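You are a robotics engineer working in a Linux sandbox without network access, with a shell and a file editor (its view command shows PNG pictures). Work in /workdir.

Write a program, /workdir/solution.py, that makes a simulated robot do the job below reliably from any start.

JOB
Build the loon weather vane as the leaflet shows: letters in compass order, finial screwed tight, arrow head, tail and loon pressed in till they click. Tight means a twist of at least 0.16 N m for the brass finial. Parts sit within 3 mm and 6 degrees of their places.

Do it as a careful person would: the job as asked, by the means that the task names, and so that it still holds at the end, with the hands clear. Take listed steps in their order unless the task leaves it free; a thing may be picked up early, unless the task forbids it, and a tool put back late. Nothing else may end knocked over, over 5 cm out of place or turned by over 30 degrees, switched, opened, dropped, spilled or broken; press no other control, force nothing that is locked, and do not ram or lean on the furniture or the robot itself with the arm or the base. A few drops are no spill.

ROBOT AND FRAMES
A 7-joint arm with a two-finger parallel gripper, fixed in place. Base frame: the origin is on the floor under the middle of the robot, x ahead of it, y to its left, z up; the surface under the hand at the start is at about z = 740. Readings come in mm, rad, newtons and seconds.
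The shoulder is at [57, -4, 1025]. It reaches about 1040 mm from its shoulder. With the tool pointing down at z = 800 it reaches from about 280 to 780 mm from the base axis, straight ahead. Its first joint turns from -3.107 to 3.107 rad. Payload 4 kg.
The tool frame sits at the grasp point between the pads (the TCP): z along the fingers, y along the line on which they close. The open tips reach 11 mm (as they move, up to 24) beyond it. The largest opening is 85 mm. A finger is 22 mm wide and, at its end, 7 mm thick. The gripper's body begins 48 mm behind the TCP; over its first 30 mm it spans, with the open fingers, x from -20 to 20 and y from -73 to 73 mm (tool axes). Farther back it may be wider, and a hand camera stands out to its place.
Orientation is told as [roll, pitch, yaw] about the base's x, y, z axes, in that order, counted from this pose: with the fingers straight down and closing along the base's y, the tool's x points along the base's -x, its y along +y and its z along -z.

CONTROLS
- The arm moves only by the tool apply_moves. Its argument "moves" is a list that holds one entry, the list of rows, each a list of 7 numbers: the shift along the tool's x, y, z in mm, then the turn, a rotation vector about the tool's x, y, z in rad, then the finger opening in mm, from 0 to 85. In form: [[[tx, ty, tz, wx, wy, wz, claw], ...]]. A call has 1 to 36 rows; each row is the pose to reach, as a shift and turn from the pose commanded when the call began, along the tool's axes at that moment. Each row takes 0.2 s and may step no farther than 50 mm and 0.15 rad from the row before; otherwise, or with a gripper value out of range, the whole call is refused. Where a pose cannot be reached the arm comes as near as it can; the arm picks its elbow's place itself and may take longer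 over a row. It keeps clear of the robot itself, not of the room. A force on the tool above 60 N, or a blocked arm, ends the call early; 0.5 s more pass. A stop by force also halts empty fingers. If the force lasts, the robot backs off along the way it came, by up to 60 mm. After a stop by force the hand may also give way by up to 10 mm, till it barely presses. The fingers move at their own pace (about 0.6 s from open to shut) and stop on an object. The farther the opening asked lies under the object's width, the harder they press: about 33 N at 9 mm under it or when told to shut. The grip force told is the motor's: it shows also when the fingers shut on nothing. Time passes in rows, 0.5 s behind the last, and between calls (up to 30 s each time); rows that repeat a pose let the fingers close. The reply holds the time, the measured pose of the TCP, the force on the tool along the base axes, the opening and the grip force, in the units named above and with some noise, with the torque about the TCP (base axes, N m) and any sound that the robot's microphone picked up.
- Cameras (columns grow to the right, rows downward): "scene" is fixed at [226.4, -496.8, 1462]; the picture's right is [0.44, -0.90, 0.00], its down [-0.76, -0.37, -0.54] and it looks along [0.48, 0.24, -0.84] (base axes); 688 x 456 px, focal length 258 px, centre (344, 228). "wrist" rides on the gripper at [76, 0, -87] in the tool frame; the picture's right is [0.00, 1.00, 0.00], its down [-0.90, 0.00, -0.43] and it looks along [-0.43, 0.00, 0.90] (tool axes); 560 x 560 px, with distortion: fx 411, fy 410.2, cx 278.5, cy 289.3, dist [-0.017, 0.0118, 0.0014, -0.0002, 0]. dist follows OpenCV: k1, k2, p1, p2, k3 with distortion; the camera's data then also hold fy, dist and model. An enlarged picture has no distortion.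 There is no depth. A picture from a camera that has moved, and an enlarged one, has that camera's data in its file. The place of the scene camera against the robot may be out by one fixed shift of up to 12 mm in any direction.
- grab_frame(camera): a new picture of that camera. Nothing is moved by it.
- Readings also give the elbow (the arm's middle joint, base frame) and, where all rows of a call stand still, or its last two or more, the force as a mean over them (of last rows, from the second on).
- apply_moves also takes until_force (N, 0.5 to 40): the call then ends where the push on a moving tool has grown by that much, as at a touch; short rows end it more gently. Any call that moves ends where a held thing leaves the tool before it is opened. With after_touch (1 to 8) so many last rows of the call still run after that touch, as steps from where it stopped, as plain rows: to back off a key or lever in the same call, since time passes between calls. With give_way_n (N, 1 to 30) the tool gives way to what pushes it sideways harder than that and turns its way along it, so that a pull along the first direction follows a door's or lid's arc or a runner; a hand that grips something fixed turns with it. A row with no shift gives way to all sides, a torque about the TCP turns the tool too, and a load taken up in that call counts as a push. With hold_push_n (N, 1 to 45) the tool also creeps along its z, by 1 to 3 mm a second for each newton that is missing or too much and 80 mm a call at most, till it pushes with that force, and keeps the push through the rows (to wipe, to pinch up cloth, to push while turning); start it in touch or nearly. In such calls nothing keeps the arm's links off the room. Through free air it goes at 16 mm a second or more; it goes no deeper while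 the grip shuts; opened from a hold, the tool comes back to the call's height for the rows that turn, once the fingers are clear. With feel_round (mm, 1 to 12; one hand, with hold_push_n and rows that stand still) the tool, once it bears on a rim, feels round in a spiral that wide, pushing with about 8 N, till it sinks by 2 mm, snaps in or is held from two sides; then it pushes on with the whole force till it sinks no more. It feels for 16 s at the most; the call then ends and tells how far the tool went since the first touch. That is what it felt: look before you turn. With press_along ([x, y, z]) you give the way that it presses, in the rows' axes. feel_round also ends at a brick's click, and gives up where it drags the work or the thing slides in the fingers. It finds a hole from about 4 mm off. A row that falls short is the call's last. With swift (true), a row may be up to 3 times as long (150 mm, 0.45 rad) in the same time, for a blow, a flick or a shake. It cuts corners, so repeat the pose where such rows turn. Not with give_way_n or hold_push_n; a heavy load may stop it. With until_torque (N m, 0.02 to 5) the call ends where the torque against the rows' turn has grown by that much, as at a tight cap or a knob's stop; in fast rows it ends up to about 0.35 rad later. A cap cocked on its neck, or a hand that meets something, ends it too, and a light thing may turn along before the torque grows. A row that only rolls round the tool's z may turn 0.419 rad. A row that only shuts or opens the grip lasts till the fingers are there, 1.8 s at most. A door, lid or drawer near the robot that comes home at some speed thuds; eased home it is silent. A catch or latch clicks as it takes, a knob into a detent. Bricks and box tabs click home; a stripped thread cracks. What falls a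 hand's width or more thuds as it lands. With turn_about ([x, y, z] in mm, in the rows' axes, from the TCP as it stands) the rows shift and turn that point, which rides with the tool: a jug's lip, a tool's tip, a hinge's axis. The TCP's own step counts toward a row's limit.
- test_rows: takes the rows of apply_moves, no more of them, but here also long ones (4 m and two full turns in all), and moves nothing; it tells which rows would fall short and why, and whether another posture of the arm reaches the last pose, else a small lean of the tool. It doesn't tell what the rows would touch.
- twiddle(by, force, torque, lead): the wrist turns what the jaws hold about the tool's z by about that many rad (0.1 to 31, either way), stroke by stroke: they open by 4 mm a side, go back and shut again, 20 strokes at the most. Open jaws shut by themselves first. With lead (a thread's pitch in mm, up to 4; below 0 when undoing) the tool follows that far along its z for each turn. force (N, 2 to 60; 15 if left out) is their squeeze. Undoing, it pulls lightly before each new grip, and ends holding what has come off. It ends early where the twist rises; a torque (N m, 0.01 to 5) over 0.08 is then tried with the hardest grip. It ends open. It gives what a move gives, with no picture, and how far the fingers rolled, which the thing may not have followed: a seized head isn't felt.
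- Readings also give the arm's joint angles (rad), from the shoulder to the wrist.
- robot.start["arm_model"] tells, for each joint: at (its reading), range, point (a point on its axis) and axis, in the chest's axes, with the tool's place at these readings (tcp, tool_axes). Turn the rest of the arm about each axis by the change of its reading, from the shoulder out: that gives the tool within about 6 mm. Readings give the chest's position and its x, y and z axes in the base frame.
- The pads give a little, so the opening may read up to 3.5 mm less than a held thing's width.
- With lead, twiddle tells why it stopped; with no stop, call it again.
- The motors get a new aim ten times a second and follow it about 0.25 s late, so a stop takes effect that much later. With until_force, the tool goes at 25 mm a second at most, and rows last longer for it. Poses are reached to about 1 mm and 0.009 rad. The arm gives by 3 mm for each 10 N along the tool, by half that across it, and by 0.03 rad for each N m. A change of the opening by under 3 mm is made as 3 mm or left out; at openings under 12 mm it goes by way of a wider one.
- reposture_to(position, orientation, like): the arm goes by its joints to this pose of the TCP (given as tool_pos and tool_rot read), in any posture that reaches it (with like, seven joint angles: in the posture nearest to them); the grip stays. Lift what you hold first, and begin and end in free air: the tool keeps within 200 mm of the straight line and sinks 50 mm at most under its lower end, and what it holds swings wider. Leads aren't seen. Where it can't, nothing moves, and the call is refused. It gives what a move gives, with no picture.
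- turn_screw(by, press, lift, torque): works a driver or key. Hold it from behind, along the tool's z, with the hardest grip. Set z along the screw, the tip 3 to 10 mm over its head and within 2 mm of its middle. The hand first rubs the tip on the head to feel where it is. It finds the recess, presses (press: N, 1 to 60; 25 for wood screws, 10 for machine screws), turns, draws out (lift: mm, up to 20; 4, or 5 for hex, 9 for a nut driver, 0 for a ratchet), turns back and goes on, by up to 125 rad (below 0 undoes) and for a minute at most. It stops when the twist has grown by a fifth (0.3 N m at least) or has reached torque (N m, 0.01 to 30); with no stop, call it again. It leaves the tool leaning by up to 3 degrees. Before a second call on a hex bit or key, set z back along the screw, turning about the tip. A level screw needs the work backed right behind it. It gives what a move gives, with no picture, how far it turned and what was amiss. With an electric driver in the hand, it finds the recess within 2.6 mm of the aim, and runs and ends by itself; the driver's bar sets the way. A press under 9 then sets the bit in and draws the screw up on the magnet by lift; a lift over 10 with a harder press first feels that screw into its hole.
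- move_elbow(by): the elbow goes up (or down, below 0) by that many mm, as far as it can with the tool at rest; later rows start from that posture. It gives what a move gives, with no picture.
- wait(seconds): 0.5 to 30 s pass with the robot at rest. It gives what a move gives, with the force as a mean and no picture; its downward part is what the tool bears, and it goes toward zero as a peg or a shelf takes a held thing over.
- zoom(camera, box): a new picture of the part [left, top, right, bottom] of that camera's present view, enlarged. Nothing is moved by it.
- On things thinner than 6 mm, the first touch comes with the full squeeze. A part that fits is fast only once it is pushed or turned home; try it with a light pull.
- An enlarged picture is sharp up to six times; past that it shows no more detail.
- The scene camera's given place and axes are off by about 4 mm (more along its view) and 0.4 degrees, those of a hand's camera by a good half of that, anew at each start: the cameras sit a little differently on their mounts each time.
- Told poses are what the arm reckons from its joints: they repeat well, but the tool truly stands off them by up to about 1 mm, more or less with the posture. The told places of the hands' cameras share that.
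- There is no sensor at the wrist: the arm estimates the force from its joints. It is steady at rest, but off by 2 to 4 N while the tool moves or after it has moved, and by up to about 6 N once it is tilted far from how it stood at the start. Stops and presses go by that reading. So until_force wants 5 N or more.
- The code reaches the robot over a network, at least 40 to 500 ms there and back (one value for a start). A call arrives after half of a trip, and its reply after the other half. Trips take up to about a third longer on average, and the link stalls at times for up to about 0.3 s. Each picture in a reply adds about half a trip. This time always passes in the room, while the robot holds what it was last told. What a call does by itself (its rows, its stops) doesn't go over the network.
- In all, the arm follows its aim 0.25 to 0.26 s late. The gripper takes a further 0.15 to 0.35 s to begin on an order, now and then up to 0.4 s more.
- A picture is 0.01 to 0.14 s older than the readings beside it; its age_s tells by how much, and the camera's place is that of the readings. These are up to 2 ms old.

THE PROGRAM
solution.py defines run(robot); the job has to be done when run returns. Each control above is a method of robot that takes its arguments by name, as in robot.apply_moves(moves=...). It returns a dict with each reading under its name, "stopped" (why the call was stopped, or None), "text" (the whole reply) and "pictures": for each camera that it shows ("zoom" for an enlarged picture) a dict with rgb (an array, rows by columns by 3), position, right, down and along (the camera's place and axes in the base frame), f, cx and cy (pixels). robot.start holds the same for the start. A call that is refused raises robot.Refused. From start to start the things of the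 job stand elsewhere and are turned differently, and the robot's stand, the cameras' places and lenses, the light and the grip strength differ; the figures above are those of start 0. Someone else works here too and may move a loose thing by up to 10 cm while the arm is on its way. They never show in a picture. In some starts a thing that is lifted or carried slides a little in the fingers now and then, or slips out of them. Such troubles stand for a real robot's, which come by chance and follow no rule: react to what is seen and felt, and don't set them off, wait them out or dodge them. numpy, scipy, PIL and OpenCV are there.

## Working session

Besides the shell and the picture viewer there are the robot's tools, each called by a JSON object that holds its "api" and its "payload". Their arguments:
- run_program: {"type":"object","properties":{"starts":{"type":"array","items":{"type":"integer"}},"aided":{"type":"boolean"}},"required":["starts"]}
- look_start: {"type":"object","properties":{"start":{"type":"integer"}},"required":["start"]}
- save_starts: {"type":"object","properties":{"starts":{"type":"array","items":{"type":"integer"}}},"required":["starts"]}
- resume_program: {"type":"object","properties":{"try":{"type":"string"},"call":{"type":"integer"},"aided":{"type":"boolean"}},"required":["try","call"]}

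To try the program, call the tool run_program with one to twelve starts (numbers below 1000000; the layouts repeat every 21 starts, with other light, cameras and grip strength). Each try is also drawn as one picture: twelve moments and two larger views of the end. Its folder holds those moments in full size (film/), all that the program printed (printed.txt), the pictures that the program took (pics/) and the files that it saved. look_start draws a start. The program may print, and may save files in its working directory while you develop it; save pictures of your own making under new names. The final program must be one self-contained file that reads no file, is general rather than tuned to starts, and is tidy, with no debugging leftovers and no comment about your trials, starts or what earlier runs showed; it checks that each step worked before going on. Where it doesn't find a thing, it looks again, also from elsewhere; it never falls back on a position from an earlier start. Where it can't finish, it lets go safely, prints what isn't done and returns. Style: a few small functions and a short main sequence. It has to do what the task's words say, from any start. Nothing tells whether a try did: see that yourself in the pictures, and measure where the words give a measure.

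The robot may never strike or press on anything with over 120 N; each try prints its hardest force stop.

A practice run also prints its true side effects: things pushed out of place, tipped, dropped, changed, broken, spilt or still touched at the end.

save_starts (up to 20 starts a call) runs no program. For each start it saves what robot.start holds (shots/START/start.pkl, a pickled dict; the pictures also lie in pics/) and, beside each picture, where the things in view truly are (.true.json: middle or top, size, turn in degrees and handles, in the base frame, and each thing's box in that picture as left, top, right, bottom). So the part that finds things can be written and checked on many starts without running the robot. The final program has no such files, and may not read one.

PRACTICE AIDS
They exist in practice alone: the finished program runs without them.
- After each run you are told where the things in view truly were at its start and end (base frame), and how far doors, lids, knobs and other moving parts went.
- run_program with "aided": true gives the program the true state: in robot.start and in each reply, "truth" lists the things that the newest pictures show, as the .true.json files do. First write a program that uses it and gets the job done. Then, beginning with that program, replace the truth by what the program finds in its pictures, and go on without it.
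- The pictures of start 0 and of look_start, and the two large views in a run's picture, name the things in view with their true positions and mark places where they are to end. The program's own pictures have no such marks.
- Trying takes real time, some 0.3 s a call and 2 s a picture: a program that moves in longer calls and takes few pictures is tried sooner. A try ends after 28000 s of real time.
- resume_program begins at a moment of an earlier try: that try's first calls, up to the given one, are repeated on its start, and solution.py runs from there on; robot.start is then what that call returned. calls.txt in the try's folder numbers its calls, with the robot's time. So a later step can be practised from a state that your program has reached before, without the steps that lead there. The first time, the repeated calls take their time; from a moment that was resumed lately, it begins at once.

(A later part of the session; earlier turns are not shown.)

View /tmp/m.png

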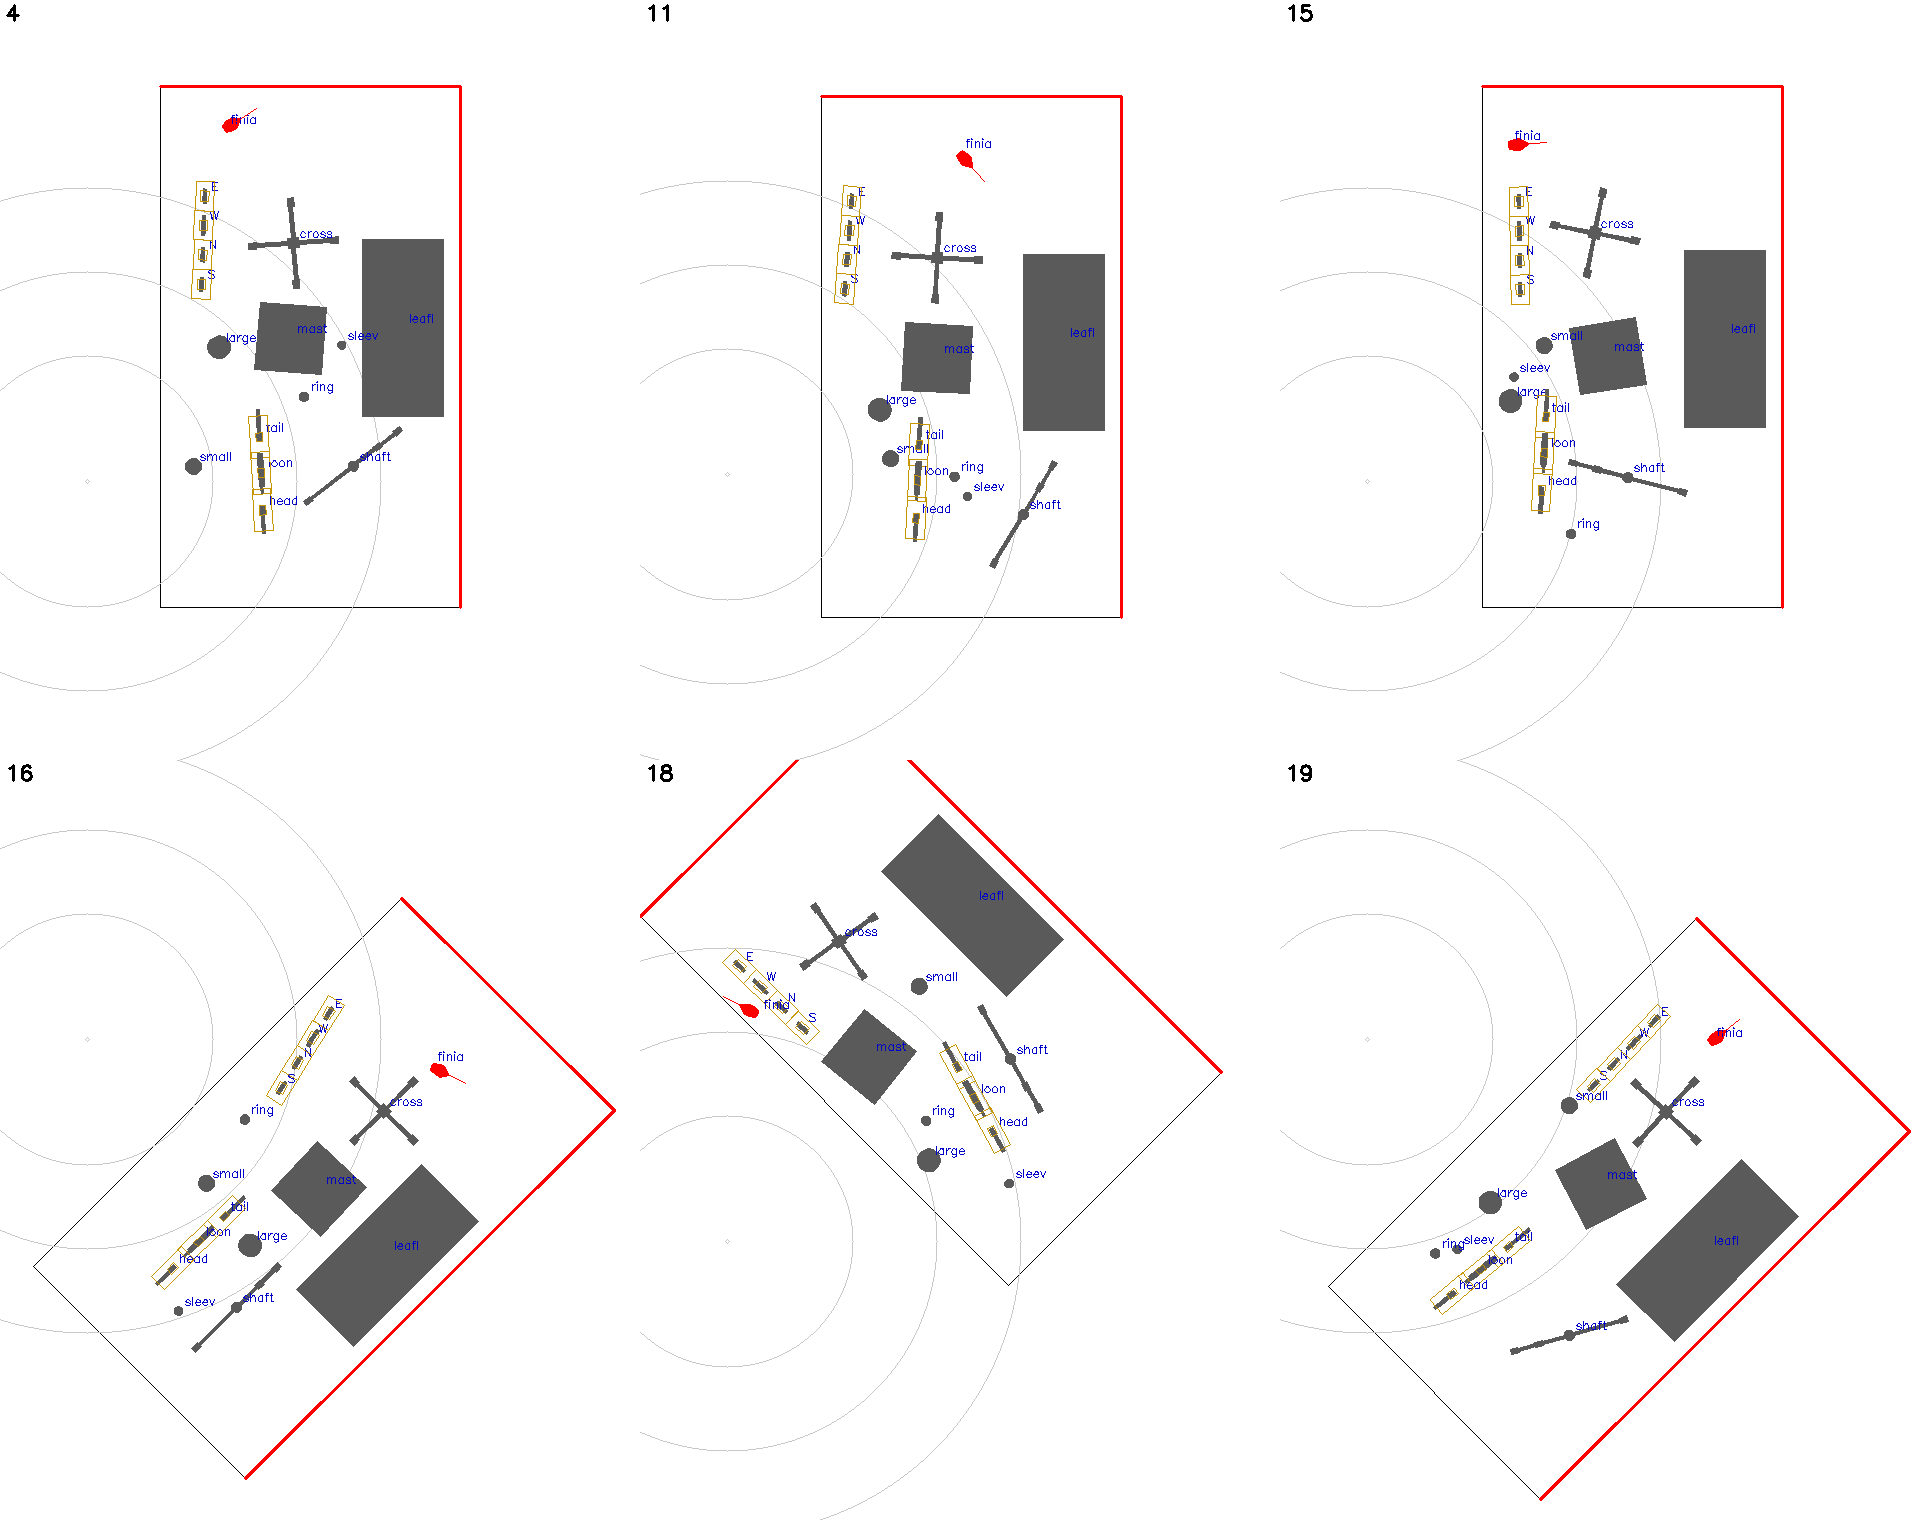

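```bash
cd /workdir; ls; ls src dev; wc -l src/*; cat src/a_head.py src/b_shapes.py
```

```text
__pycache__
dev
pics
runs
shots
solution.py
src
start0
v
dev:
base0.py
build.sh
cal.py
cal2.py
col.py
corr.pkl
debug.py
fl.py
hand.py
hand2.py
lay.py
leaf.py
lg.sh
lib.py
m1.py
m2.py
mont.py
mounts.pkl
p1.py
p2.py
p3.py
pad.py
pad2.py
pad3.py
pad4.py
pl.py
places.pkl
rect.py
res.py
rv.py
s1.py
s2.py
s3.py
s4.py
s5.py
state.py
sv.py
t1.py
t2.py
t3.py
t4.py
t5.py
t6.py
t7.py
t8.py
t9.py
tb.py
tb2.py
tune.py
u1.py
u2.py
u3.py
x1.py
x2.py
x3.py
x4.py

src:
a_head.py
b_shapes.py
c_vision.py
d_hand.py
e_plan.py
f_arm.py
g_find.py
h_job.py
i_main.py
   87 src/a_head.py
  145 src/b_shapes.py
  192 src/c_vision.py
   99 src/d_hand.py
  230 src/e_plan.py
  151 src/f_arm.py
  287 src/g_find.py
  135 src/h_job.py
  283 src/i_main.py
 1609 total
"""Builds the loon weather vane as its leaflet shows.

Lengths are in mm, angles in rad, poses are 4x4 matrices in the robot's base frame.
"""
import functools
import itertools
from dataclasses import dataclass

import cv2
import numpy as np
from scipy import fft
from scipy.spatial import ConvexHull, cKDTree
from scipy.spatial.transform import Rotation

PI = np.pi
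UP = np.array([0.0, 0.0, 1.0])
TABLE_TOP, TABLE_SIZE = 740.0, (715.0, 1240.0)


class Setback(Exception):
    """A step did not go as planned."""


# ---------------------------------------------------------------- poses

def shift(x=0.0, y=0.0, z=0.0):
    pose = np.eye(4)
    pose[:3, 3] = x, y, z
    return pose


def turn(axis, angle):
    i, j = {"x": (1, 2), "y": (2, 0), "z": (0, 1)}[axis]
    pose = np.eye(4)
    pose[i, i] = pose[j, j] = np.cos(angle)
    pose[j, i], pose[i, j] = np.sin(angle), -np.sin(angle)
    return pose


def twist(vector):
    """The pose that has this shift and rotation vector."""
    pose = shift(*vector[:3])
    pose[:3, :3] = Rotation.from_rotvec(vector[3:]).as_matrix()
    return pose


def untwist(pose):
    return np.r_[pose[:3, 3], Rotation.from_matrix(pose[:3, :3]).as_rotvec()]


def inverse(pose):
    back = np.eye(4)
    back[:3, :3] = pose[:3, :3].T
    back[:3, 3] = -back[:3, :3] @ pose[:3, 3]
    return back


def apply(pose, points):
    return np.asarray(points, float) @ pose[:3, :3].T + pose[:3, 3]


def unit(vectors):
    return vectors / (np.linalg.norm(vectors, axis=-1, keepdims=True) + 1e-12)


def grid_on(pose, half_x, half_y, cell):
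    """Points in rows along the pose's x and columns along its y."""
    xs, ys = np.meshgrid(*[np.arange(-half, half + cell / 2, cell) for half in (half_x, half_y)], indexing="ij")
    return apply(pose, np.stack([xs, ys, 0 * xs], -1))


def wrap(angle, period=2 * PI):
    return (angle + period / 2) % period - period / 2


def yaw_of(pose):
    return np.arctan2(pose[1, 0], pose[0, 0])


def upright(pose):
    return pose[2, 2] > 0.99


def angle_between(a, b):
    return np.linalg.norm(untwist(inverse(a) @ b)[3:])


# ---------------------------------------------------------------- shapes
# A piece is a stack of rings, each with the same number of corners.

def lathe(profile, sides=32):
    """A round piece about z from its (radius, z) profile."""
    angles = np.arange(sides) * 2 * PI / sides
    return np.array([[(r * np.cos(a), r * np.sin(a), z) for a in angles] for r, z in profile])


def block(profile, x=0.0):
    """A rectangular piece from its (length, width, z) profile."""
    corners = (1, 1), (-1, 1), (-1, -1), (1, -1)
    return np.array([[(x + i * l / 2, j * w / 2, z) for i, j in corners] for l, w, z in profile])


def box(length, width, low, high, x=0.0):
    return block([(0, 0, low), (length, width, low), (length, width, high), (0, 0, high)], x)


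def socket(length, width, wall, floor, high, x=0.0):
    outer = length + 2 * wall, width + 2 * wall
    return block([(0, 0, 0), (*outer, 0), (*outer, high), (length, width, high), (length, width, floor),
                  (0, 0, floor)], x)


def plate(outline, thickness):
    """A flat piece from its convex (x, z) outline."""
    outline = np.array(outline, float)
    middle = np.tile(outline.mean(0), (len(outline), 1))
    layers = (middle, -1), (outline, -1), (outline, 1), (middle, 1)
    return np.array([np.insert(ring, 1, side * thickness / 2, axis=1) for ring, side in layers])


def stroke(x0, z0, x1, z1, width=6.0):
    a, b = np.array([x0, z0], float), np.array([x1, z1], float)
    across = unit(b - a)[::-1] * [-width / 2, width / 2]
    return plate([a - across, b - across, b + across, a + across], 7.6)


def tab(thickness):
    return block([(0, 0, -14), (9.6, thickness - 2.4, -14), (12, thickness, -12.8), (12, thickness, 0), (0, 0, 0)])


def bored(outside, bore):
    """A round piece with a chamfered bore from its outer profile."""
    high = outside[-1][1]
    return lathe([(bore + 1, 0), *outside, (bore + 1, high), (bore, high - 1), (bore, 1), (bore + 1, 0)])


def ball(radius, collar, high, bore):
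    angles = np.linspace(-1, 1, 13) * np.arccos(collar / radius)
    belly = [(radius * np.cos(a), high / 2 + radius * np.sin(a)) for a in angles]
    return bored([(collar, 0), *belly, (collar, high)], bore)


def letter(*strokes):
    return [tab(8), box(22, 9, 0, 7)] + [stroke(*s) for s in strokes]


class Shape:
    """The triangles, edges and surface points of a set of pieces."""

    def __init__(self, pieces):
        self.pieces = pieces
        triangles, edges = [], []
        for rings in pieces:
            beside = np.roll(rings, -1, axis=1)
            a, b, c, d = rings[:-1], beside[:-1], beside[1:], rings[1:]
            areas = np.cross(c - a, d - b)
            normals = unit(areas) * np.sign(np.sum(areas * (a + b + c + d)))
            triangles += [np.stack(corners, -2).reshape(-1, 3, 3) for corners in ((a, b, c), (a, c, d))]
            edges += [np.stack([a, b, normals, np.roll(normals, 1, 0)], -2).reshape(-1, 4, 3),
                      np.stack([a, d, normals, np.roll(normals, 1, 1)], -2).reshape(-1, 4, 3)]
        triangles, edges = np.concatenate(triangles), np.concatenate(edges)
        sides = triangles[:, 1:] - triangles[:, :1]
        self.triangles = triangles[np.linalg.norm(np.cross(sides[:, 0], sides[:, 1]), axis=1) > 1e-6]
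        self.edges = edges[np.linalg.norm(edges[:, 1] - edges[:, 0], axis=1) > 1e-6]
        self.corners = np.unique(self.triangles.reshape(-1, 3), axis=0)
        self.middle = (self.corners.min(0) + self.corners.max(0)) / 2
        self.radius = np.linalg.norm(self.corners - self.middle, axis=1).max()
        self.points = self._surface()

    def _surface(self):
        spacing, points = max(4.0, self.radius / 20), []
        for triangle in self.triangles:
            count = int(np.linalg.norm(triangle - np.roll(triangle, 1, 0), axis=1).max() / spacing) + 1
            i, j = np.triu_indices(count + 1)
            points.append(np.c_[i, j - i, count - j] @ triangle / count)
        points = np.concatenate(points)
        return points[np.unique(np.round(points / spacing), axis=0, return_index=True)[1]]


CROSS_REACH = 98.0
ORNAMENT_PLACES = {"tail": -135.0, "loon": 75.0, "head": 135.0}
CROSS_ARM = [box(76, 9.25, 4.25, 16, x=50.3), socket(12.8, 8.8, 3.5, 3, 20, x=CROSS_REACH)]
SHAPES = {name: Shape(pieces) for name, pieces in {
    "mast": [box(160, 160, 0, 8), lathe([(0, 8), (40, 8), (20, 20), (14, 40), (0, 40)]),
             block([(0, 0, 40), (12, 12, 40), (12, 12, 106), (8, 8, 111), (0, 0, 111)]),
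             lathe([(0, 106), (5, 106), (5, 223.5), (3.5, 225), (2.9, 225), (2.9, 235.8), (2, 237), (0, 237)], 16)],
    "large ball": [ball(27, 15, 51, 9)],
    "cross": [block([(12.8, 12.8, 0), (24.8, 24.8, 0), (24.8, 24.8, 20), (12.8, 12.8, 20), (12.8, 12.8, 0)])]
    + [apply(turn("z", k * PI / 2), piece) for k in range(4) for piece in CROSS_ARM],
    "N": letter((-14, 7, -14, 47), (14, 7, 14, 47), (-14, 45, 14, 9)),
    "E": letter((-14, 7, -14, 47), (-17, 10, 17, 10), (-17, 27, 11, 27), (-17, 44, 17, 44)),
    "S": letter((-17, 10, 14, 10), (14, 9, 14, 28), (-14, 27, 14, 27), (-14, 26, -14, 45), (-14, 44, 17, 44)),
    "W": letter((-20, 47, -10.5, 7), (-10.5, 7, 0, 37), (0, 37, 10.5, 7), (10.5, 7, 20, 47)),
    "small ball": [ball(19, 12, 35, 5.5)],
    "sleeve": [bored([(9.6, 0), (10, 0.4), (10, 40.6), (9.6, 41)], 5.5)],
    "shaft": [bored([(12, 0), (12, 28)], 5.5), box(114, 8, 5, 15, x=-68.5), box(54, 8, 5, 15, x=38.5),
              box(41, 8, 5, 15, x=105)] + [socket(12.6, 6.6, 3.5, 3, 20, x) for x in ORNAMENT_PLACES.values()],
    "ring": [bored([(10.6, 0), (11, 0.4), (11, 8.6), (10.6, 9)], 5.5)],
    "finial": [lathe([(0, 13), (3, 13), (3, 0.8), (3.8, 0), (8.5, 0), (9, 0.5), (9, 12), (9.5, 12), (13.7, 15.5),
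                      (13.7, 27), (5.5, 34), (1, 46), (0, 46)], 24)],
    "tail": [tab(6), box(18, 10, 0, 8), box(5, 7.5, 1, 8.25, x=-11.5),
             plate([(-12, -10), (-12, 5.75), (-28.5, 15), (-66, 15), (-53, -10)], 7.4),
             plate([(-12, -10), (-12, -25.75), (-28.5, -35), (-66, -35), (-53, -10)], 7.4)],
    "loon": [tab(6), box(18, 10, 0, 8),
             plate([(-46, 13), (-36, 8), (22, 8), (28, 14), (24, 22), (4, 28), (-18, 27), (-36, 20)], 12),
             plate([(13, 22), (26, 20), (24, 38), (13, 38)], 10),
             plate([(11, 38), (26, 36), (33, 41), (28, 49), (19, 51), (12, 47)], 11),
             plate([(30, 38), (48, 42), (30, 45)], 5)],
    "head": [tab(6), box(18, 9.8, 0, 8), box(3, 7.5, 1, 9, x=10.5), plate([(11.5, -30), (54.5, -8), (11.5, 14)], 7.8)],
    "leaflet": [apply(shift(0, -95, 1) @ turn("x", -0.47), box(420, 2, 0, 297)), box(420, 193, 0, 2)],
    "letter stand": [box(70, 44, -24, -14), box(24, 20, -14, 0)],
    "ornament stand": [box(100, 44, -46, -36), box(21, 15, -36, 0)],
}.items()}
STACK = {"large ball": 40, "cross": 91, "small ball": 111, "sleeve": 146, "shaft": 187, "ring": 215, "finial": 225}
MAST_TOP, TAB_LENGTH, SOCKET_TOP = 237.0, 14.0, 20.0
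ORDER = ("large ball", "cross", *"WSEN", "small ball", "sleeve", "shaft", "ring", "finial", "head", "tail", "loon")
STANDS = {**dict.fromkeys("NESW", "letter stand"), **dict.fromkeys(ORNAMENT_PLACES, "ornament stand")}
HOSTS = {**dict.fromkeys(STACK, "mast"), **dict.fromkeys("NESW", "cross"), **dict.fromkeys(ORNAMENT_PLACES, "shaft")}
ROUND = ("large ball", "small ball", "sleeve", "ring", "finial")
TURNS = {"mast": 4, "cross": 4, **dict.fromkeys(ROUND, 24)}


def middle_of(name, pose):
    return apply(pose, SHAPES[name].middle)


def turned_alike(name, pose):
    """The poses in which the part looks the same."""
    count = TURNS.get(name, 1)
    return [pose @ turn("z", 2 * PI * k / count) for k in range(count)]
```

```bash
cd /workdir; cat src/d_hand.py src/e_plan.py
```

```text
# ---------------------------------------------------------------- the robot's build

SHOULDER = np.array([60.0, 0.0, 1025.0])
UPPER_ARM, FOREARM, WRIST = 420.8, 314.3, 309.5
EASY_REACH = 728.0
JOINT_RANGES = np.array([(-2.9, 2.9), (-0.75, 2.1), (0.1, 2.48), (-2.7, 2.7), (0.3, 2.0), (-2.95, 2.95)])
WIDEST, CAMERA_TILT = 85.0, 0.446


def aimed(heading, lean):
    """The tool with its camera towards heading and its fingers leaning that way from straight down."""
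    return turn("z", heading) @ turn("y", -lean) @ turn("x", PI)


def azimuth(point):
    return np.arctan2(point[1] - SHOULDER[1], point[0] - SHOULDER[0])


def joints_for(pose):
    """The angles of all joints but the third, which stays at zero so that the elbow is up."""
    wrist = apply(pose, (0, 0, -WRIST)) - SHOULDER
    bend = np.arccos(np.clip((wrist @ wrist - UPPER_ARM ** 2 - FOREARM ** 2) / (2 * UPPER_ARM * FOREARM), -1, 1))
    swing = np.arctan2(wrist[1], wrist[0])
    slope = np.arctan2(np.hypot(*wrist[:2]), wrist[2])
    slope -= np.arctan2(FOREARM * np.sin(bend), UPPER_ARM + FOREARM * np.cos(bend))
    rest = turn("y", -slope - bend) @ turn("z", -swing) @ pose @ turn("z", PI)
    return np.array([swing, slope, bend, -np.arctan2(rest[1, 2], rest[0, 2]), np.arccos(np.clip(rest[2, 2], -1, 1)),
                     -np.arctan2(rest[2, 1], -rest[2, 0])])


def links_at(joints):
    """The poses of the elbow, the wrist and the tool."""
    elbow = shift(*SHOULDER) @ turn("z", joints[0]) @ turn("y", joints[1]) @ shift(z=UPPER_ARM)
    wrist = elbow @ turn("y", joints[2]) @ shift(z=FOREARM)
    return elbow, wrist, wrist @ turn("z", -joints[3]) @ turn("y", joints[4]) @ turn("z", PI - joints[5]) @ shift(z=WRIST)


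def leeway(pose):
    """How far the joints stay from the ends of their ranges; below zero where the pose is out of reach."""
    joints = joints_for(pose)
    return np.minimum(joints - JOINT_RANGES[:, 0], JOINT_RANGES[:, 1] - joints).min()


def tip_at(opening):
    """How far the fingertips, which swing on links, reach beyond the tool's origin."""
    return np.sqrt(57.5 ** 2 - (opening / 2 - 6) ** 2) - 33.5


class Bodies:
    """Convex bodies, each given by points on it."""

    def __init__(self, groups):
        hulls = [ConvexHull(points) for points in groups]
        planes = [np.unique(hull.equations.round(4), axis=0) for hull in hulls]
        self.groups, self.planes = groups, np.concatenate(planes).astype(np.float32)
        self.splits = np.cumsum([len(p) for p in planes[:-1]])
        self.triangles = np.concatenate([hull.points[hull.simplices] for hull in hulls])
        self.corners = np.concatenate([hull.points[hull.vertices] for hull in hulls])

    def distances(self, points, most):
        near = np.all((points > self.corners.min(0) - most) & (points < self.corners.max(0) + most), axis=1)
        heights = self.planes[:, :3] @ points[near].T.astype(np.float32) + self.planes[:, 3:]
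        distances = np.full(len(points), most)
        distances[near] = np.min([body.max(0) for body in np.split(heights, self.splits)], axis=0, initial=most)
        return distances


def corners_of(xs, ys, zs):
    return np.array(list(itertools.product(xs, ys, zs)), float)


@functools.lru_cache(maxsize=None)
def fingers_at(opening):
    y, tip = opening / 2, tip_at(opening)
    finger = [corners_of((-11, 11), (y, y + 7.5), (tip - 37.5, tip)),
              corners_of((-8, 8), (y + 6, y + 13), (tip - 40, tip - 8)),
              np.r_[corners_of((-14, 14), (y + 1, y + 14), (tip - 39,)), corners_of((-14, 14), (y + 32,), (tip - 48,)),
                    corners_of((-20, 20), (7, 20), (-80,)), corners_of((-14, 14), (69,), (tip - 82, tip - 106))]]
    return Bodies(finger + [points * (1, -1, 1) for points in finger])


@functools.lru_cache(maxsize=None)
def hand_at(opening):
    palm = np.r_[corners_of((-20, 20), (-30, 30), (-60,)), lathe([(40, -95), (40, -140)], 8).reshape(-1, 3)]
    camera = apply(shift(76, 0, -87) @ turn("y", -CAMERA_TILT), corners_of((-15, 15), (-15, 15), (-32, 1)))
    fittings = [corners_of((0, 72), (-8, 8), (-126, -102)), corners_of((-60, 0), (-18, 18), (-130, -80)),
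                corners_of((0, 76), (-47, 47), (-175, -138))]
    wrist = lathe([(49, -135), (49, -360)], 8).reshape(-1, 3)
    return Bodies(fingers_at(opening).groups + fittings + [palm, camera, wrist])


def finger_pads(opening):
    """The two pads, each a rubber face on a metal plate, for finding the camera's place on the hand."""
    arc, tip = np.linspace(0, PI / 2, 6), tip_at(opening)
    side = np.r_[[(11, tip - 37.5)], np.c_[6.2 + 4.8 * np.cos(arc), tip - 4.8 + 4.8 * np.sin(arc)]]
    return Shape([plate(np.r_[side, side[::-1] * (-1, 1)], thickness) + (0, way * (opening / 2 + y), 0)
                  for way in (-1, 1) for thickness, y in ((1.5, 0.75), (5, 4))])


# ---------------------------------------------------------------- choosing grasps and routes

FINGER_ROOM, RELEASE_ROOM, STANDOFF, RETREAT = 14, 8, 75, 40


def solids(things, without=None):
    """The shape and pose of each thing on the table."""
    return [(SHAPES[name.split(":")[0]], pose) for name, pose in things.items() if name not in (without, "table")]


class Obstacles:
    """The things that have been seen, the table's top, and the wall and fence beyond the table's edges."""

    def __init__(self, things, without=None):
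        clouds = [np.full((1, 3), 1e4)] + [apply(pose, shape.points) for shape, pose in solids(things, without)]
        self.points, self.firsts = np.concatenate(clouds), np.cumsum([0] + [len(cloud) for cloud in clouds[:-1]])
        self.to_table = inverse(things["table"])

    def room_gaps(self, tool, bodies):
        """How near the bodies come to the wall, the fence and the table's top."""
        corners = apply(self.to_table @ tool, bodies.corners)
        return np.r_[np.array(TABLE_SIZE) / 2 - corners[:, :2].max(0), corners[:, 2].min()]

    def gaps(self, tool, bodies, most=30.0):
        """How near the bodies and the forearm come to each obstacle; the last is the table's top."""
        distances = bodies.distances(apply(inverse(tool), self.points), most)
        along = apply(inverse(links_at(joints_for(tool))[1]), self.points)
        along[:, 2] -= np.clip(along[:, 2], -FOREARM, 0)
        distances = np.minimum(distances, np.sqrt(np.einsum("ij,ij->i", along, along)) - 55)
        return np.r_[np.minimum.reduceat(distances, self.firsts), self.room_gaps(tool, bodies)]

    def strain(self, tools, bodies):
        """A cost for the arm's posture at these poses; infinite where one is out of reach or outside the room."""
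        if self.room_gaps(tools[0], bodies).min() < 1.4 or leeway(tools[0]) <= 0:
            return np.inf
        spare = min(leeway(tool) for tool in tools)
        return max(1 - spare / 0.4, 0) ** 2 if spare > 0 else np.inf

    def crowding(self, tools, bodies):
        """A cost for how near to things these poses are; infinite where one touches something."""
        gaps = np.inf
        for tool in tools:
            gaps = np.minimum(gaps, self.gaps(tool, bodies))
            if gaps.min() < 1.0:
                return np.inf
        return np.sum(np.maximum(1 - gaps[:-1] / 25, 0) ** 3)

    def easiest(self, options, bodies, limit=np.inf):
        """The cost and the choice of the easiest option; each is a choice, its own cost and the poses it needs."""
        best = limit, None
        options = [(cost + self.strain(tools, bodies), choice, tools) for choice, cost, tools in options]
        for cost, choice, tools in sorted(options, key=lambda option: option[0]):
            if cost < best[0]:
                best = min(best, (cost + self.crowding(tools, bodies), choice), key=lambda option: option[0])
        return best


@dataclass
class Pinch:
    """Where the pads may take a part: width, point, the hand's headings, best lean, deepest grip, cost and slant."""
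    width: float
    point: tuple
    headings: tuple
    lean: float = 0.0
    depth: float = 17.0
    cost: float = 0.0
    slant: float = 0.0


@dataclass
class Grasp:
    tool: np.ndarray
    width: int
    cost: float


FACES, EDGES = (0, PI), (PI / 2, -PI / 2)
PINCHES = {
    "large ball": [Pinch(53, (0, 0, 25.5), (0,), 0.7, 11)],
    "cross": [Pinch(10, (x, 0, 12), FACES, 0, 10, x / 80) for x in (30, 48, 66)],
    **{name: [Pinch(8, (0, 0, 28), FACES), Pinch(width, (0, 0, z), EDGES, cost=1.5)]
       for name, width, z in (("N", 34, 28), ("E", 34, 28), ("S", 34, 28), ("W", 46, 42))},
    "small ball": [Pinch(37, (0, 0, 17.5), (0,), 0.5, 11)],
    "sleeve": [Pinch(20, (0, 0, 26), (0,), 0.4)],
    "shaft": [Pinch(8, (x, 0, 11), FACES, 0, 8.5) for x in (-29, 29)],
    "ring": [Pinch(22, (0, 0, 7), (0,), 0, 5.5)],
    "finial": [Pinch(27, (0, 0, 21), (0,))],
    "tail": [Pinch(10, (0, 0, 6), FACES, 0, 4.5), Pinch(75, (-28.5, 0, 12), EDGES, 0, 10, 3)],
    "loon": [Pinch(12, (0, 0, 20), FACES, 0, 11), Pinch(74, (-9, 0, 14), EDGES, 0, 10, 3)],
    "head": [Pinch(10, (0, 0, 6), FACES, 0, 4.5), Pinch(65, (23.5, 0, 3), EDGES, 0, 10, 3, 0.245)],
}


@functools.lru_cache(maxsize=None)
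def grasps_of(name):
    """The grasps that leave the hand clear of the part itself, the best first."""
    grasps = []
    for pinch in PINCHES[name]:
        for heading, lean, less in itertools.product(pinch.headings, np.arange(-12, 13) * 0.13, (0, 2, 4.5, 8, 12)):
            tool = shift(*pinch.point) @ turn("y", pinch.slant) @ aimed(heading, lean)
            tool = tool @ shift(z=pinch.depth - less - tip_at(pinch.width))
            cost = pinch.cost + 0.5 * abs(lean - pinch.lean) + max(-lean, 0) + 1.2 * less / pinch.depth
            gaps = hand_at(pinch.width + RELEASE_ROOM).distances(apply(inverse(tool), SHAPES[name].points), 5.0)
            if pinch.depth - less > 2 and gaps.min() > 0:
                grasps.append(Grasp(tool, pinch.width, cost))
    return sorted(grasps, key=lambda grasp: grasp.cost)


def backed_off(tool, distance):
    return tool @ shift(z=-distance)


def picking(obstacles, poses, grasp, limit=np.inf):
    """The cost of taking a part with this grasp, and the best of its alike poses to take it by."""
    tools = [pose @ grasp.tool for pose in poses]
    options = [(pose, 3 * abs(tool[2, 1]), [tool, backed_off(tool, 30), backed_off(tool, STANDOFF), shift(z=35) @ tool])
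               for pose, tool in zip(poses, tools)]
    return obstacles.easiest(options, hand_at(min(grasp.width + FINGER_ROOM, WIDEST)), limit)


def placing(obstacles, seats, grasp, rise, limit=np.inf):
    """The cost of lowering a part by rise with this grasp and letting go, and the best of the seats for it."""
    heights, tools = np.linspace(0, rise, 2 + int(rise / 50)), [seat @ grasp.tool for seat in seats]
    options = [(seat, 3 * abs(tool[2, 1]), [shift(z=z) @ tool for z in heights] + [
        backed_off(tool, RETREAT / 2), backed_off(tool, RETREAT)]) for seat, tool in zip(seats, tools)]
    return obstacles.easiest(options, hand_at(min(grasp.width + RELEASE_ROOM, WIDEST)), limit)


@dataclass
class Move:
    """How a part is taken from the pose in which it lies and brought to one of the seats."""
    cost: float
    grasp: Grasp
    pose: np.ndarray
    seats: list


def choose_move(things, name, seats, rise, grasps=None):
    """The easiest move that lowers the part by rise onto one of the seats, if there is any."""
    obstacles, poses, best = Obstacles(things, name), turned_alike(name, things[name]), None
    for grasp in grasps or grasps_of(name):
        limit = (best.cost if best else np.inf) - grasp.cost
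        if limit <= 0:
            break
        taking, pose = picking(obstacles, poses, grasp, limit)
        if pose is not None:
            setting, seat = placing(obstacles, seats, grasp, rise, limit - taking)
            if seat is not None:
                best = Move(grasp.cost + taking + setting, grasp, pose, seats)
    return best


def free_places(things, name):
    """The places on the table that are in easy reach and farthest from all things."""
    points = Obstacles(things, name).points
    spots = grid_on(things["table"], TABLE_SIZE[0] / 2 - 70, TABLE_SIZE[1] / 2 - 120, 20).reshape(-1, 3)
    room = cKDTree(points[:, :2]).query(spots[:, :2])[0]
    needed = np.linalg.norm(SHAPES[name].corners[:, :2], axis=1).max() + 15
    merit = np.minimum(room, needed + 80) - 0.25 * np.abs(np.linalg.norm((spots - SHOULDER)[:, :2], axis=1) - 560)
    places = []
    for spot in spots[room > needed][np.argsort(-merit[room > needed])]:
        if len(places) < 3 and all(np.linalg.norm(spot - place) > 150 for place in places):
            places.append(spot)
    return places


def choose_detour(things, name, goes_on):
    """A move to a free place, where the part stands upright or lies turned so that goes_on(things) holds."""
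    places, pose = free_places(things, name), things[name]
    standing = [shift(*place) for place in places if name not in STANDS]
    as_it_lies = shift(*-middle_of(name, pose)[:2], -TABLE_TOP) @ pose
    stops = [stop @ turn("z", k * PI / 6) for stop in standing for k in range(max(12 // TURNS.get(name, 1), 1))]
    if not upright(pose):
        stops += [shift(*place) @ turn("z", k * PI / 6) @ as_it_lies for place in places for k in range(12)]
    for stop in stops:
        later, seats = {**things, name: stop}, turned_alike(name, stop)
        stands_up = not upright(stop) and any(choose_move(later, name, turned_alike(name, s), 25) for s in standing[:1])
        move = (stands_up or goes_on(later)) and choose_move(things, name, seats, 25)
        if move:
            return move
    raise Setback(f"the {name} lies where no grasp leads on")


def between(start, goal, step=45.0, angle=0.14):
    """The poses of a straight move, without its start."""
    change = untwist(inverse(start) @ goal)
    count = int(max(np.linalg.norm(change[:3]) / step, np.linalg.norm(change[3:]) / angle)) + 1
    return [start @ twist(change * k / count) for k in range(1, count + 1)]


def raised(tool, height):
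    """The pose lifted to this height, then drawn in and tilted as far as the reach and the joints demand."""
    tool = shift(z=max(height - tool[2, 3], 0)) @ tool
    wrist = apply(tool, (0, 0, -WRIST)) - SHOULDER
    excess = np.hypot(*wrist[:2]) - np.sqrt(EASY_REACH ** 2 - wrist[2] ** 2)
    joints = joints_for(shift(*-max(excess, 0) * unit(wrist[:2])) @ tool)
    return links_at(np.clip(joints, *JOINT_RANGES.T))[2]


def climb(tool, height):
    return [raised(tool, z) for z in np.linspace(tool[2, 3], height, 2 + int(abs(height - tool[2, 3]) / 35))[1:]
            if z > tool[2, 3]]


def sweep(start, goal):
    """The poses of a move in which all joints turn evenly, with both ends."""
    first, last = joints_for(start), joints_for(goal)
    for count in itertools.count(int(np.abs(last - first).max() / 0.14) + 2):
        tools = [links_at(joints)[2] for joints in np.linspace(first, last, count)]
        if all(len(between(a, b)) == 1 for a, b in zip(tools, tools[1:])):
            return tools


def find_route(obstacles, bodies, start, goal):
    """The lowest way up, across and down that keeps clear of everything, or else the clearest one."""
    wanted = np.minimum(np.minimum(obstacles.gaps(start, bodies), obstacles.gaps(goal, bodies)) - 1, 25)
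    near = np.linalg.norm(start[:3, 3] - goal[:3, 3]) < 120
    routes = []
    for height in np.arange(0 if near else 6, 13) * 35 - obstacles.to_table[2, 3]:
        up, down = [start] + climb(start, height), [goal] + climb(goal, height)
        route = up[1:-1] + sweep(up[-1], down[-1]) + down[-2::-1]
        routes.append((min(np.min(obstacles.gaps(tool, bodies) - wanted) for tool in route), route))
        if routes[-1][0] >= 0:
            break
    shortfall, route = max(routes, key=lambda route: route[0])
    if min(obstacles.gaps(tool, bodies).min() for tool in route) < min(wanted.min(), 3):
        raise Setback("no clear way for the arm")
    return route
```

```bash
cd /workdir; cat src/f_arm.py src/h_job.py
```

```text
# ---------------------------------------------------------------- the robot

def camera_of(picture):
    pose = shift(*picture["position"])
    pose[:3, :3] = Rotation.from_matrix(np.array([picture[k] for k in ("right", "down", "along")]).T).as_matrix()
    return pose


class Arm:
    """The robot, with what it knows of the things around it and of the part in its fingers."""

    def __init__(self, robot):
        self.robot, self.reading, self.opening, self.sounds = robot, robot.start, WIDEST, ""
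        self.lens = robot.start["pictures"]["wrist"]
        self.mount = inverse(self.tool) @ camera_of(self.lens)
        self.things, self.built, self.fallen, self.north = {}, [], set(), None
        self.held, self.in_hand, self.tracing = None, None, None

    @property
    def tool(self):
        pose = shift(*self.reading["tool_pos"])
        pose[:3, :3] = Rotation.from_euler("xyz", self.reading["tool_rot"]).as_matrix()
        return pose @ turn("y", PI)

    @property
    def width(self):
        return self.reading["grip_width"]

    def note(self, name, pose):
        """Takes in a thing's new pose; what is built on it moves along."""
        for part in self.built:
            if name in (HOSTS[part], "mast"):
                self.things[part] = pose @ inverse(self.things[name]) @ self.things[part]
        self.things[name] = pose

    def lay_out(self, names, poses):
        """Replaces what is known of these loose parts and of the stands under them."""
        for name in names:
            self.things.pop(name, None)
        for name, pose in poses.items():
            self.things[name] = pose
            if name in STANDS and upright(pose):
                self.things[f"{STANDS[name]}:{name}"] = pose

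    def command(self, control, **arguments):
        """Gives a command; tells whether it ran to its end."""
        self.reading = getattr(self.robot, control)(**arguments)
        self.sounds += self.reading.get("heard") or ""
        if self.held:
            self.things[self.held] = self.tool @ self.in_hand
            if self.width < 3:
                name, self.held = self.held, None
                self.fallen.add(name)
                del self.things[name]
                raise Setback(f"the {name} slipped out of the fingers")
        return not self.reading["stopped"]

    def follow(self, tools, **options):
        """Moves through these poses and comes to rest; tells whether the last was reached without a stop."""
        tools = [step for a, b in zip([self.tool] + tools, tools) for step in between(a, b, 48, 0.145)] + tools[-1:] * 3
        for first in range(0, len(tools), 36):
            start, part = tools[first - 1] if first else self.tool, tools[first:first + 36]
            rows = [[*untwist(inverse(start) @ tool), self.opening] for tool in part]
            if not self.command("apply_moves", moves=[np.array(rows).tolist()], **options):
                self.command("wait", seconds=0.6)
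                return False
            if np.linalg.norm(self.tool[:3, 3] - part[-1][:3, 3]) > 12 or angle_between(self.tool, part[-1]) > 0.08:
                return False
        return True

    def slide(self, goal, step=45.0, **options):
        return self.follow(between(self.tool, goal, step), **options)

    def settle(self, goal, tolerance=0.5):
        """Goes to a nearby pose and creeps up on what friction leaves of the way."""
        for share in (1, 0.7, 0.6, 0.5):
            error = untwist(inverse(self.tool) @ goal)
            if np.linalg.norm(error[:3]) < tolerance and np.linalg.norm(error[3:]) < 0.01:
                return
            self.slide(self.tool @ twist(share * error), 20)

    def bodies(self):
        hand = hand_at(round(self.width))
        return Bodies(hand.groups + [apply(self.in_hand, SHAPES[self.held].points)]) if self.held else hand

    def travel(self, goal):
        arrived = self.follow(find_route(Obstacles(self.things, self.held), self.bodies(), self.tool, goal))
        if not arrived:
            raise Setback("the arm stopped on its way")
        self.raise_elbow()

    def raise_elbow(self):
        if np.linalg.norm(self.reading["elbow"] - links_at(joints_for(self.tool))[0][:3, 3]) > 80:
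            self.command("move_elbow", by=200)
            self.command("wait", seconds=0.5)

    def rise(self):
        """Goes up into free air and there takes the posture that the plans assume."""
        self.follow(climb(self.tool, TABLE_TOP + 420))
        self.raise_elbow()
        goal = raised(self.tool, TABLE_TOP + 420)
        joints = np.insert(joints_for(goal), 2, 0.0)
        if np.abs(self.reading["joint angles"] - joints).max() > 1.2 and self.tool[2, 3] > TABLE_TOP + 340:
            angles = Rotation.from_matrix((goal @ turn("y", PI))[:3, :3]).as_euler("xyz")
            self.command("reposture_to", position=goal[:3, 3].tolist(), orientation=angles.tolist(), like=joints.tolist())

    def grip(self, opening):
        self.opening = min(opening, WIDEST)
        self.command("apply_moves", moves=[[[0, 0, 0, 0, 0, 0, self.opening]] * 2])

    def expected_view(self, tool):
        """The hand's camera with the tool at this pose, for planning what to look at."""
        return View(self.lens["rgb"], tool @ self.mount, self.lens["f"], (self.lens["cx"], self.lens["cy"]))

    def zoom(self, box):
        picture = self.robot.zoom(camera="wrist", box=box.tolist())["pictures"]["zoom"]
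        return View(picture["rgb"], self.tool @ self.mount, picture["f"], (picture["cx"] - 0.5, picture["cy"] - 0.5))

    def look(self, point, size, name=None):
        """An enlarged picture of size mm around a point, which knows what may hide the thing of this name."""
        whole = self.expected_view(self.tool)
        side = len(whole.rgb)
        half = np.clip(whole.scale(point) * size / 2, side / 12, side / 2)
        middle = np.clip(whole.project(point), half, side - half)
        view = self.zoom(np.clip(np.r_[middle - half, middle + half], 0, side))
        if name:
            view.focus, view.depth = point, size
            view.screens = np.concatenate([self.screens(name), self.hand_screens(self.tool, name != self.held)])
        return view

    def screens(self, without):
        """The triangles of all things but one, and but the one in the hand."""
        others = {name: pose for name, pose in self.things.items() if name != self.held}
        return np.concatenate([np.empty((0, 3, 3))] + [apply(pose, shape.triangles) for shape, pose in solids(others, without)])

    def hand_screens(self, tool, with_part=True):
        part = [apply(self.in_hand, SHAPES[self.held].triangles)] if self.held and with_part else []
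        return apply(tool, np.concatenate([fingers_at(round(self.width)).triangles] + part))

    def calibrate(self):
        """Finds the camera's true place on the hand from its view of the open pads."""
        tool, pads = self.tool, finger_pads(self.width)
        views = [self.look(apply(tool, (3, y, -3)), 55) for y in (-45, 45)]
        pose, share = fit(pads, tool, views, (5, 5, 5, 0, 0, 0), tool)
        for _ in range(2):
            pose, share = fine_fit(pads, pose, views, np.array([3, 3, 3, 0.01, 0.01, 0.01]), tool)
        if share > 0.7:
            self.mount = inverse(pose) @ tool @ self.mount
        return share > 0.7




# ---------------------------------------------------------------- handling parts

CLEAR = 0.5


def measure(arm, name, spread, frame=None):
    """Looks at a thing and corrects its pose if it shows clearly; tells whether it did."""
    shape, pose = SHAPES[name], arm.things[name]
    view = arm.look(middle_of(name, pose), 2 * shape.radius + 25, name)
    pose, share = fit(shape, pose, [view], spread, frame)
    if share > CLEAR:
        arm.note(name, pose)
    return share > CLEAR


def view_held(arm):
    name, shape = arm.held, SHAPES[arm.held]
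    if shape.radius > 100:
        return arm.look(apply(arm.tool, (0, 0, 12)), 130, name)
    return arm.look(middle_of(name, arm.things[name]), 2 * shape.radius + 25, name)


def refit_held(arm, shape, view, least, margin):
    """Takes the held part to have slid if that fits the picture better by the margin; tells whether it shows."""
    pose, pads, rolls = arm.things[arm.held], arm.tool @ shift(z=12), 0.1 if "ball" in arm.held else 0.003
    unmoved = fine_fit(shape, pose, [view], np.array([0.1, 0.3, 0.1, 0.003, 0.002, 0.003]), pads)[1]
    pose, share = fit(shape, pose, [view], (7, 0.3, 7, rolls, 0.65, rolls), pads)
    if share > max(unmoved + margin, least):
        arm.things[arm.held], arm.in_hand = pose, inverse(arm.tool) @ pose
    return max(unmoved, share) > least


def measure_held(arm):
    """Finds how the part lies between the pads now; tells whether it shows."""
    view = view_held(arm)
    return refit_held(arm, arm.tracing, view, 0.6, 0.08) or refit_held(arm, SHAPES[arm.held], view, CLEAR, 0.15)


def take_hold(arm, name, grasp):
    """Notes how the part lies between the pads and traces its edges, by which a later slide will show."""
    askew = untwist(inverse(arm.tool) @ arm.things[name] @ grasp.tool)
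    arm.held, arm.in_hand = name, twist(askew * (1, 0, 1, 0, 1, 0)) @ inverse(grasp.tool)
    arm.things[name] = arm.tool @ arm.in_hand
    view = view_held(arm)
    seen = refit_held(arm, SHAPES[name], view, CLEAR, 0.2)
    arm.tracing = Tracing(SHAPES[name], arm.things[name], view) if seen else SHAPES[name]


def aim_at(arm, name, reach):
    """Corrects where a resting part is and how it is turned."""
    if not measure(arm, name, (reach, reach, 0, 0, 0, 0 if name in ROUND and upright(arm.things[name]) else 0.1)):
        raise Setback(f"the {name} isn't where it was")


def reach_for(arm, name, grasp):
    """Brings the open fingers round a part and shuts them."""
    arm.grip(grasp.width + FINGER_ROOM)
    arm.travel(backed_off(arm.things[name] @ grasp.tool, STANDOFF))
    aim_at(arm, name, 10)
    arm.slide(backed_off(arm.things[name] @ grasp.tool, 35))
    aim_at(arm, name, 2)
    tool = arm.things[name] @ grasp.tool
    arm.settle(backed_off(tool, 35), 1.5)
    if arm.slide(tool, 5, until_force=10):
        arm.settle(tool, 0.8)
        arm.grip(0)
        if abs(arm.width - grasp.width) < 4:
            return
        arm.grip(grasp.width + FINGER_ROOM)
    arm.slide(backed_off(tool, STANDOFF), 15)
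    raise Setback(f"missed the {name}")


def pick(arm, name, move):
    arm.things[name] = move.pose
    reach_for(arm, name, move.grasp)
    take_hold(arm, name, move.grasp)
    arm.slide(shift(z=35) @ arm.tool, 12)


def release(arm):
    arm.held = None
    arm.grip(arm.width + RELEASE_ROOM + 1)
    arm.slide(backed_off(arm.tool, RETREAT), 15)


def hover_over(arm, seats, rise, margin=0):
    """Carries the held part to rise above the seat that is easiest for the way it is held; gives that seat."""
    grasp = Grasp(inverse(arm.in_hand), round(arm.width), 0)
    seat = placing(Obstacles(arm.things, arm.held), seats, grasp, rise)[1]
    if seat is None:
        raise Setback(f"can't bring the {arm.held} to its place as it is held")
    goal = shift(z=rise) @ seat @ grasp.tool
    arm.travel(raised(goal, goal[2, 3] + margin) if margin else goal)
    if not measure_held(arm) and not measure_held(arm):
        raise Setback(f"can't see how the {arm.held} lies in the fingers")
    return seat


def bring_down(arm, seat, depth, force):
    """Lowers the held part from just above its entry until it bears; gives how far it stays above the seat."""
    goal = seat @ inverse(arm.in_hand)
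    arm.settle(shift(z=depth + 4) @ goal)
    arm.slide(shift(z=-7) @ goal, 3 if depth < 45 else 5, until_force=force)
    measure_held(arm)
    return arm.things[arm.held][2, 3] - seat[2, 3]


def set_down(arm, seats):
    name = arm.held
    seat = hover_over(arm, seats, 25)
    bring_down(arm, seat, 2, 6)
    release(arm)
    arm.things[name] = seat
    arm.fallen.add(name)


def lay_aside(arm):
    """Lowers the held part onto a free place, however it lies in the fingers, and lets go."""
    name, obstacles, bodies = arm.held, Obstacles(arm.things, arm.held), arm.bodies()
    options = []
    for place, heading, lean in itertools.product(free_places(arm.things, name), range(12), np.arange(-3, 4) * 0.3):
        tool = aimed(heading * PI / 6, lean)
        points = apply(tool @ arm.in_hand, SHAPES[name].corners)
        tool = shift(*place - (*points.mean(0)[:2], points[:, 2].min() - 25)) @ tool
        options.append((tool, np.ptp(points[:, 2]) / 20, [tool]))
    tool = obstacles.easiest(options, bodies)[1]
    if tool is None:
        raise Setback(f"found no place for the {name}")
    arm.travel(tool)
    arm.slide(shift(z=-45) @ tool, 3, until_force=6)
    release(arm)
    arm.fallen.add(name)
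```

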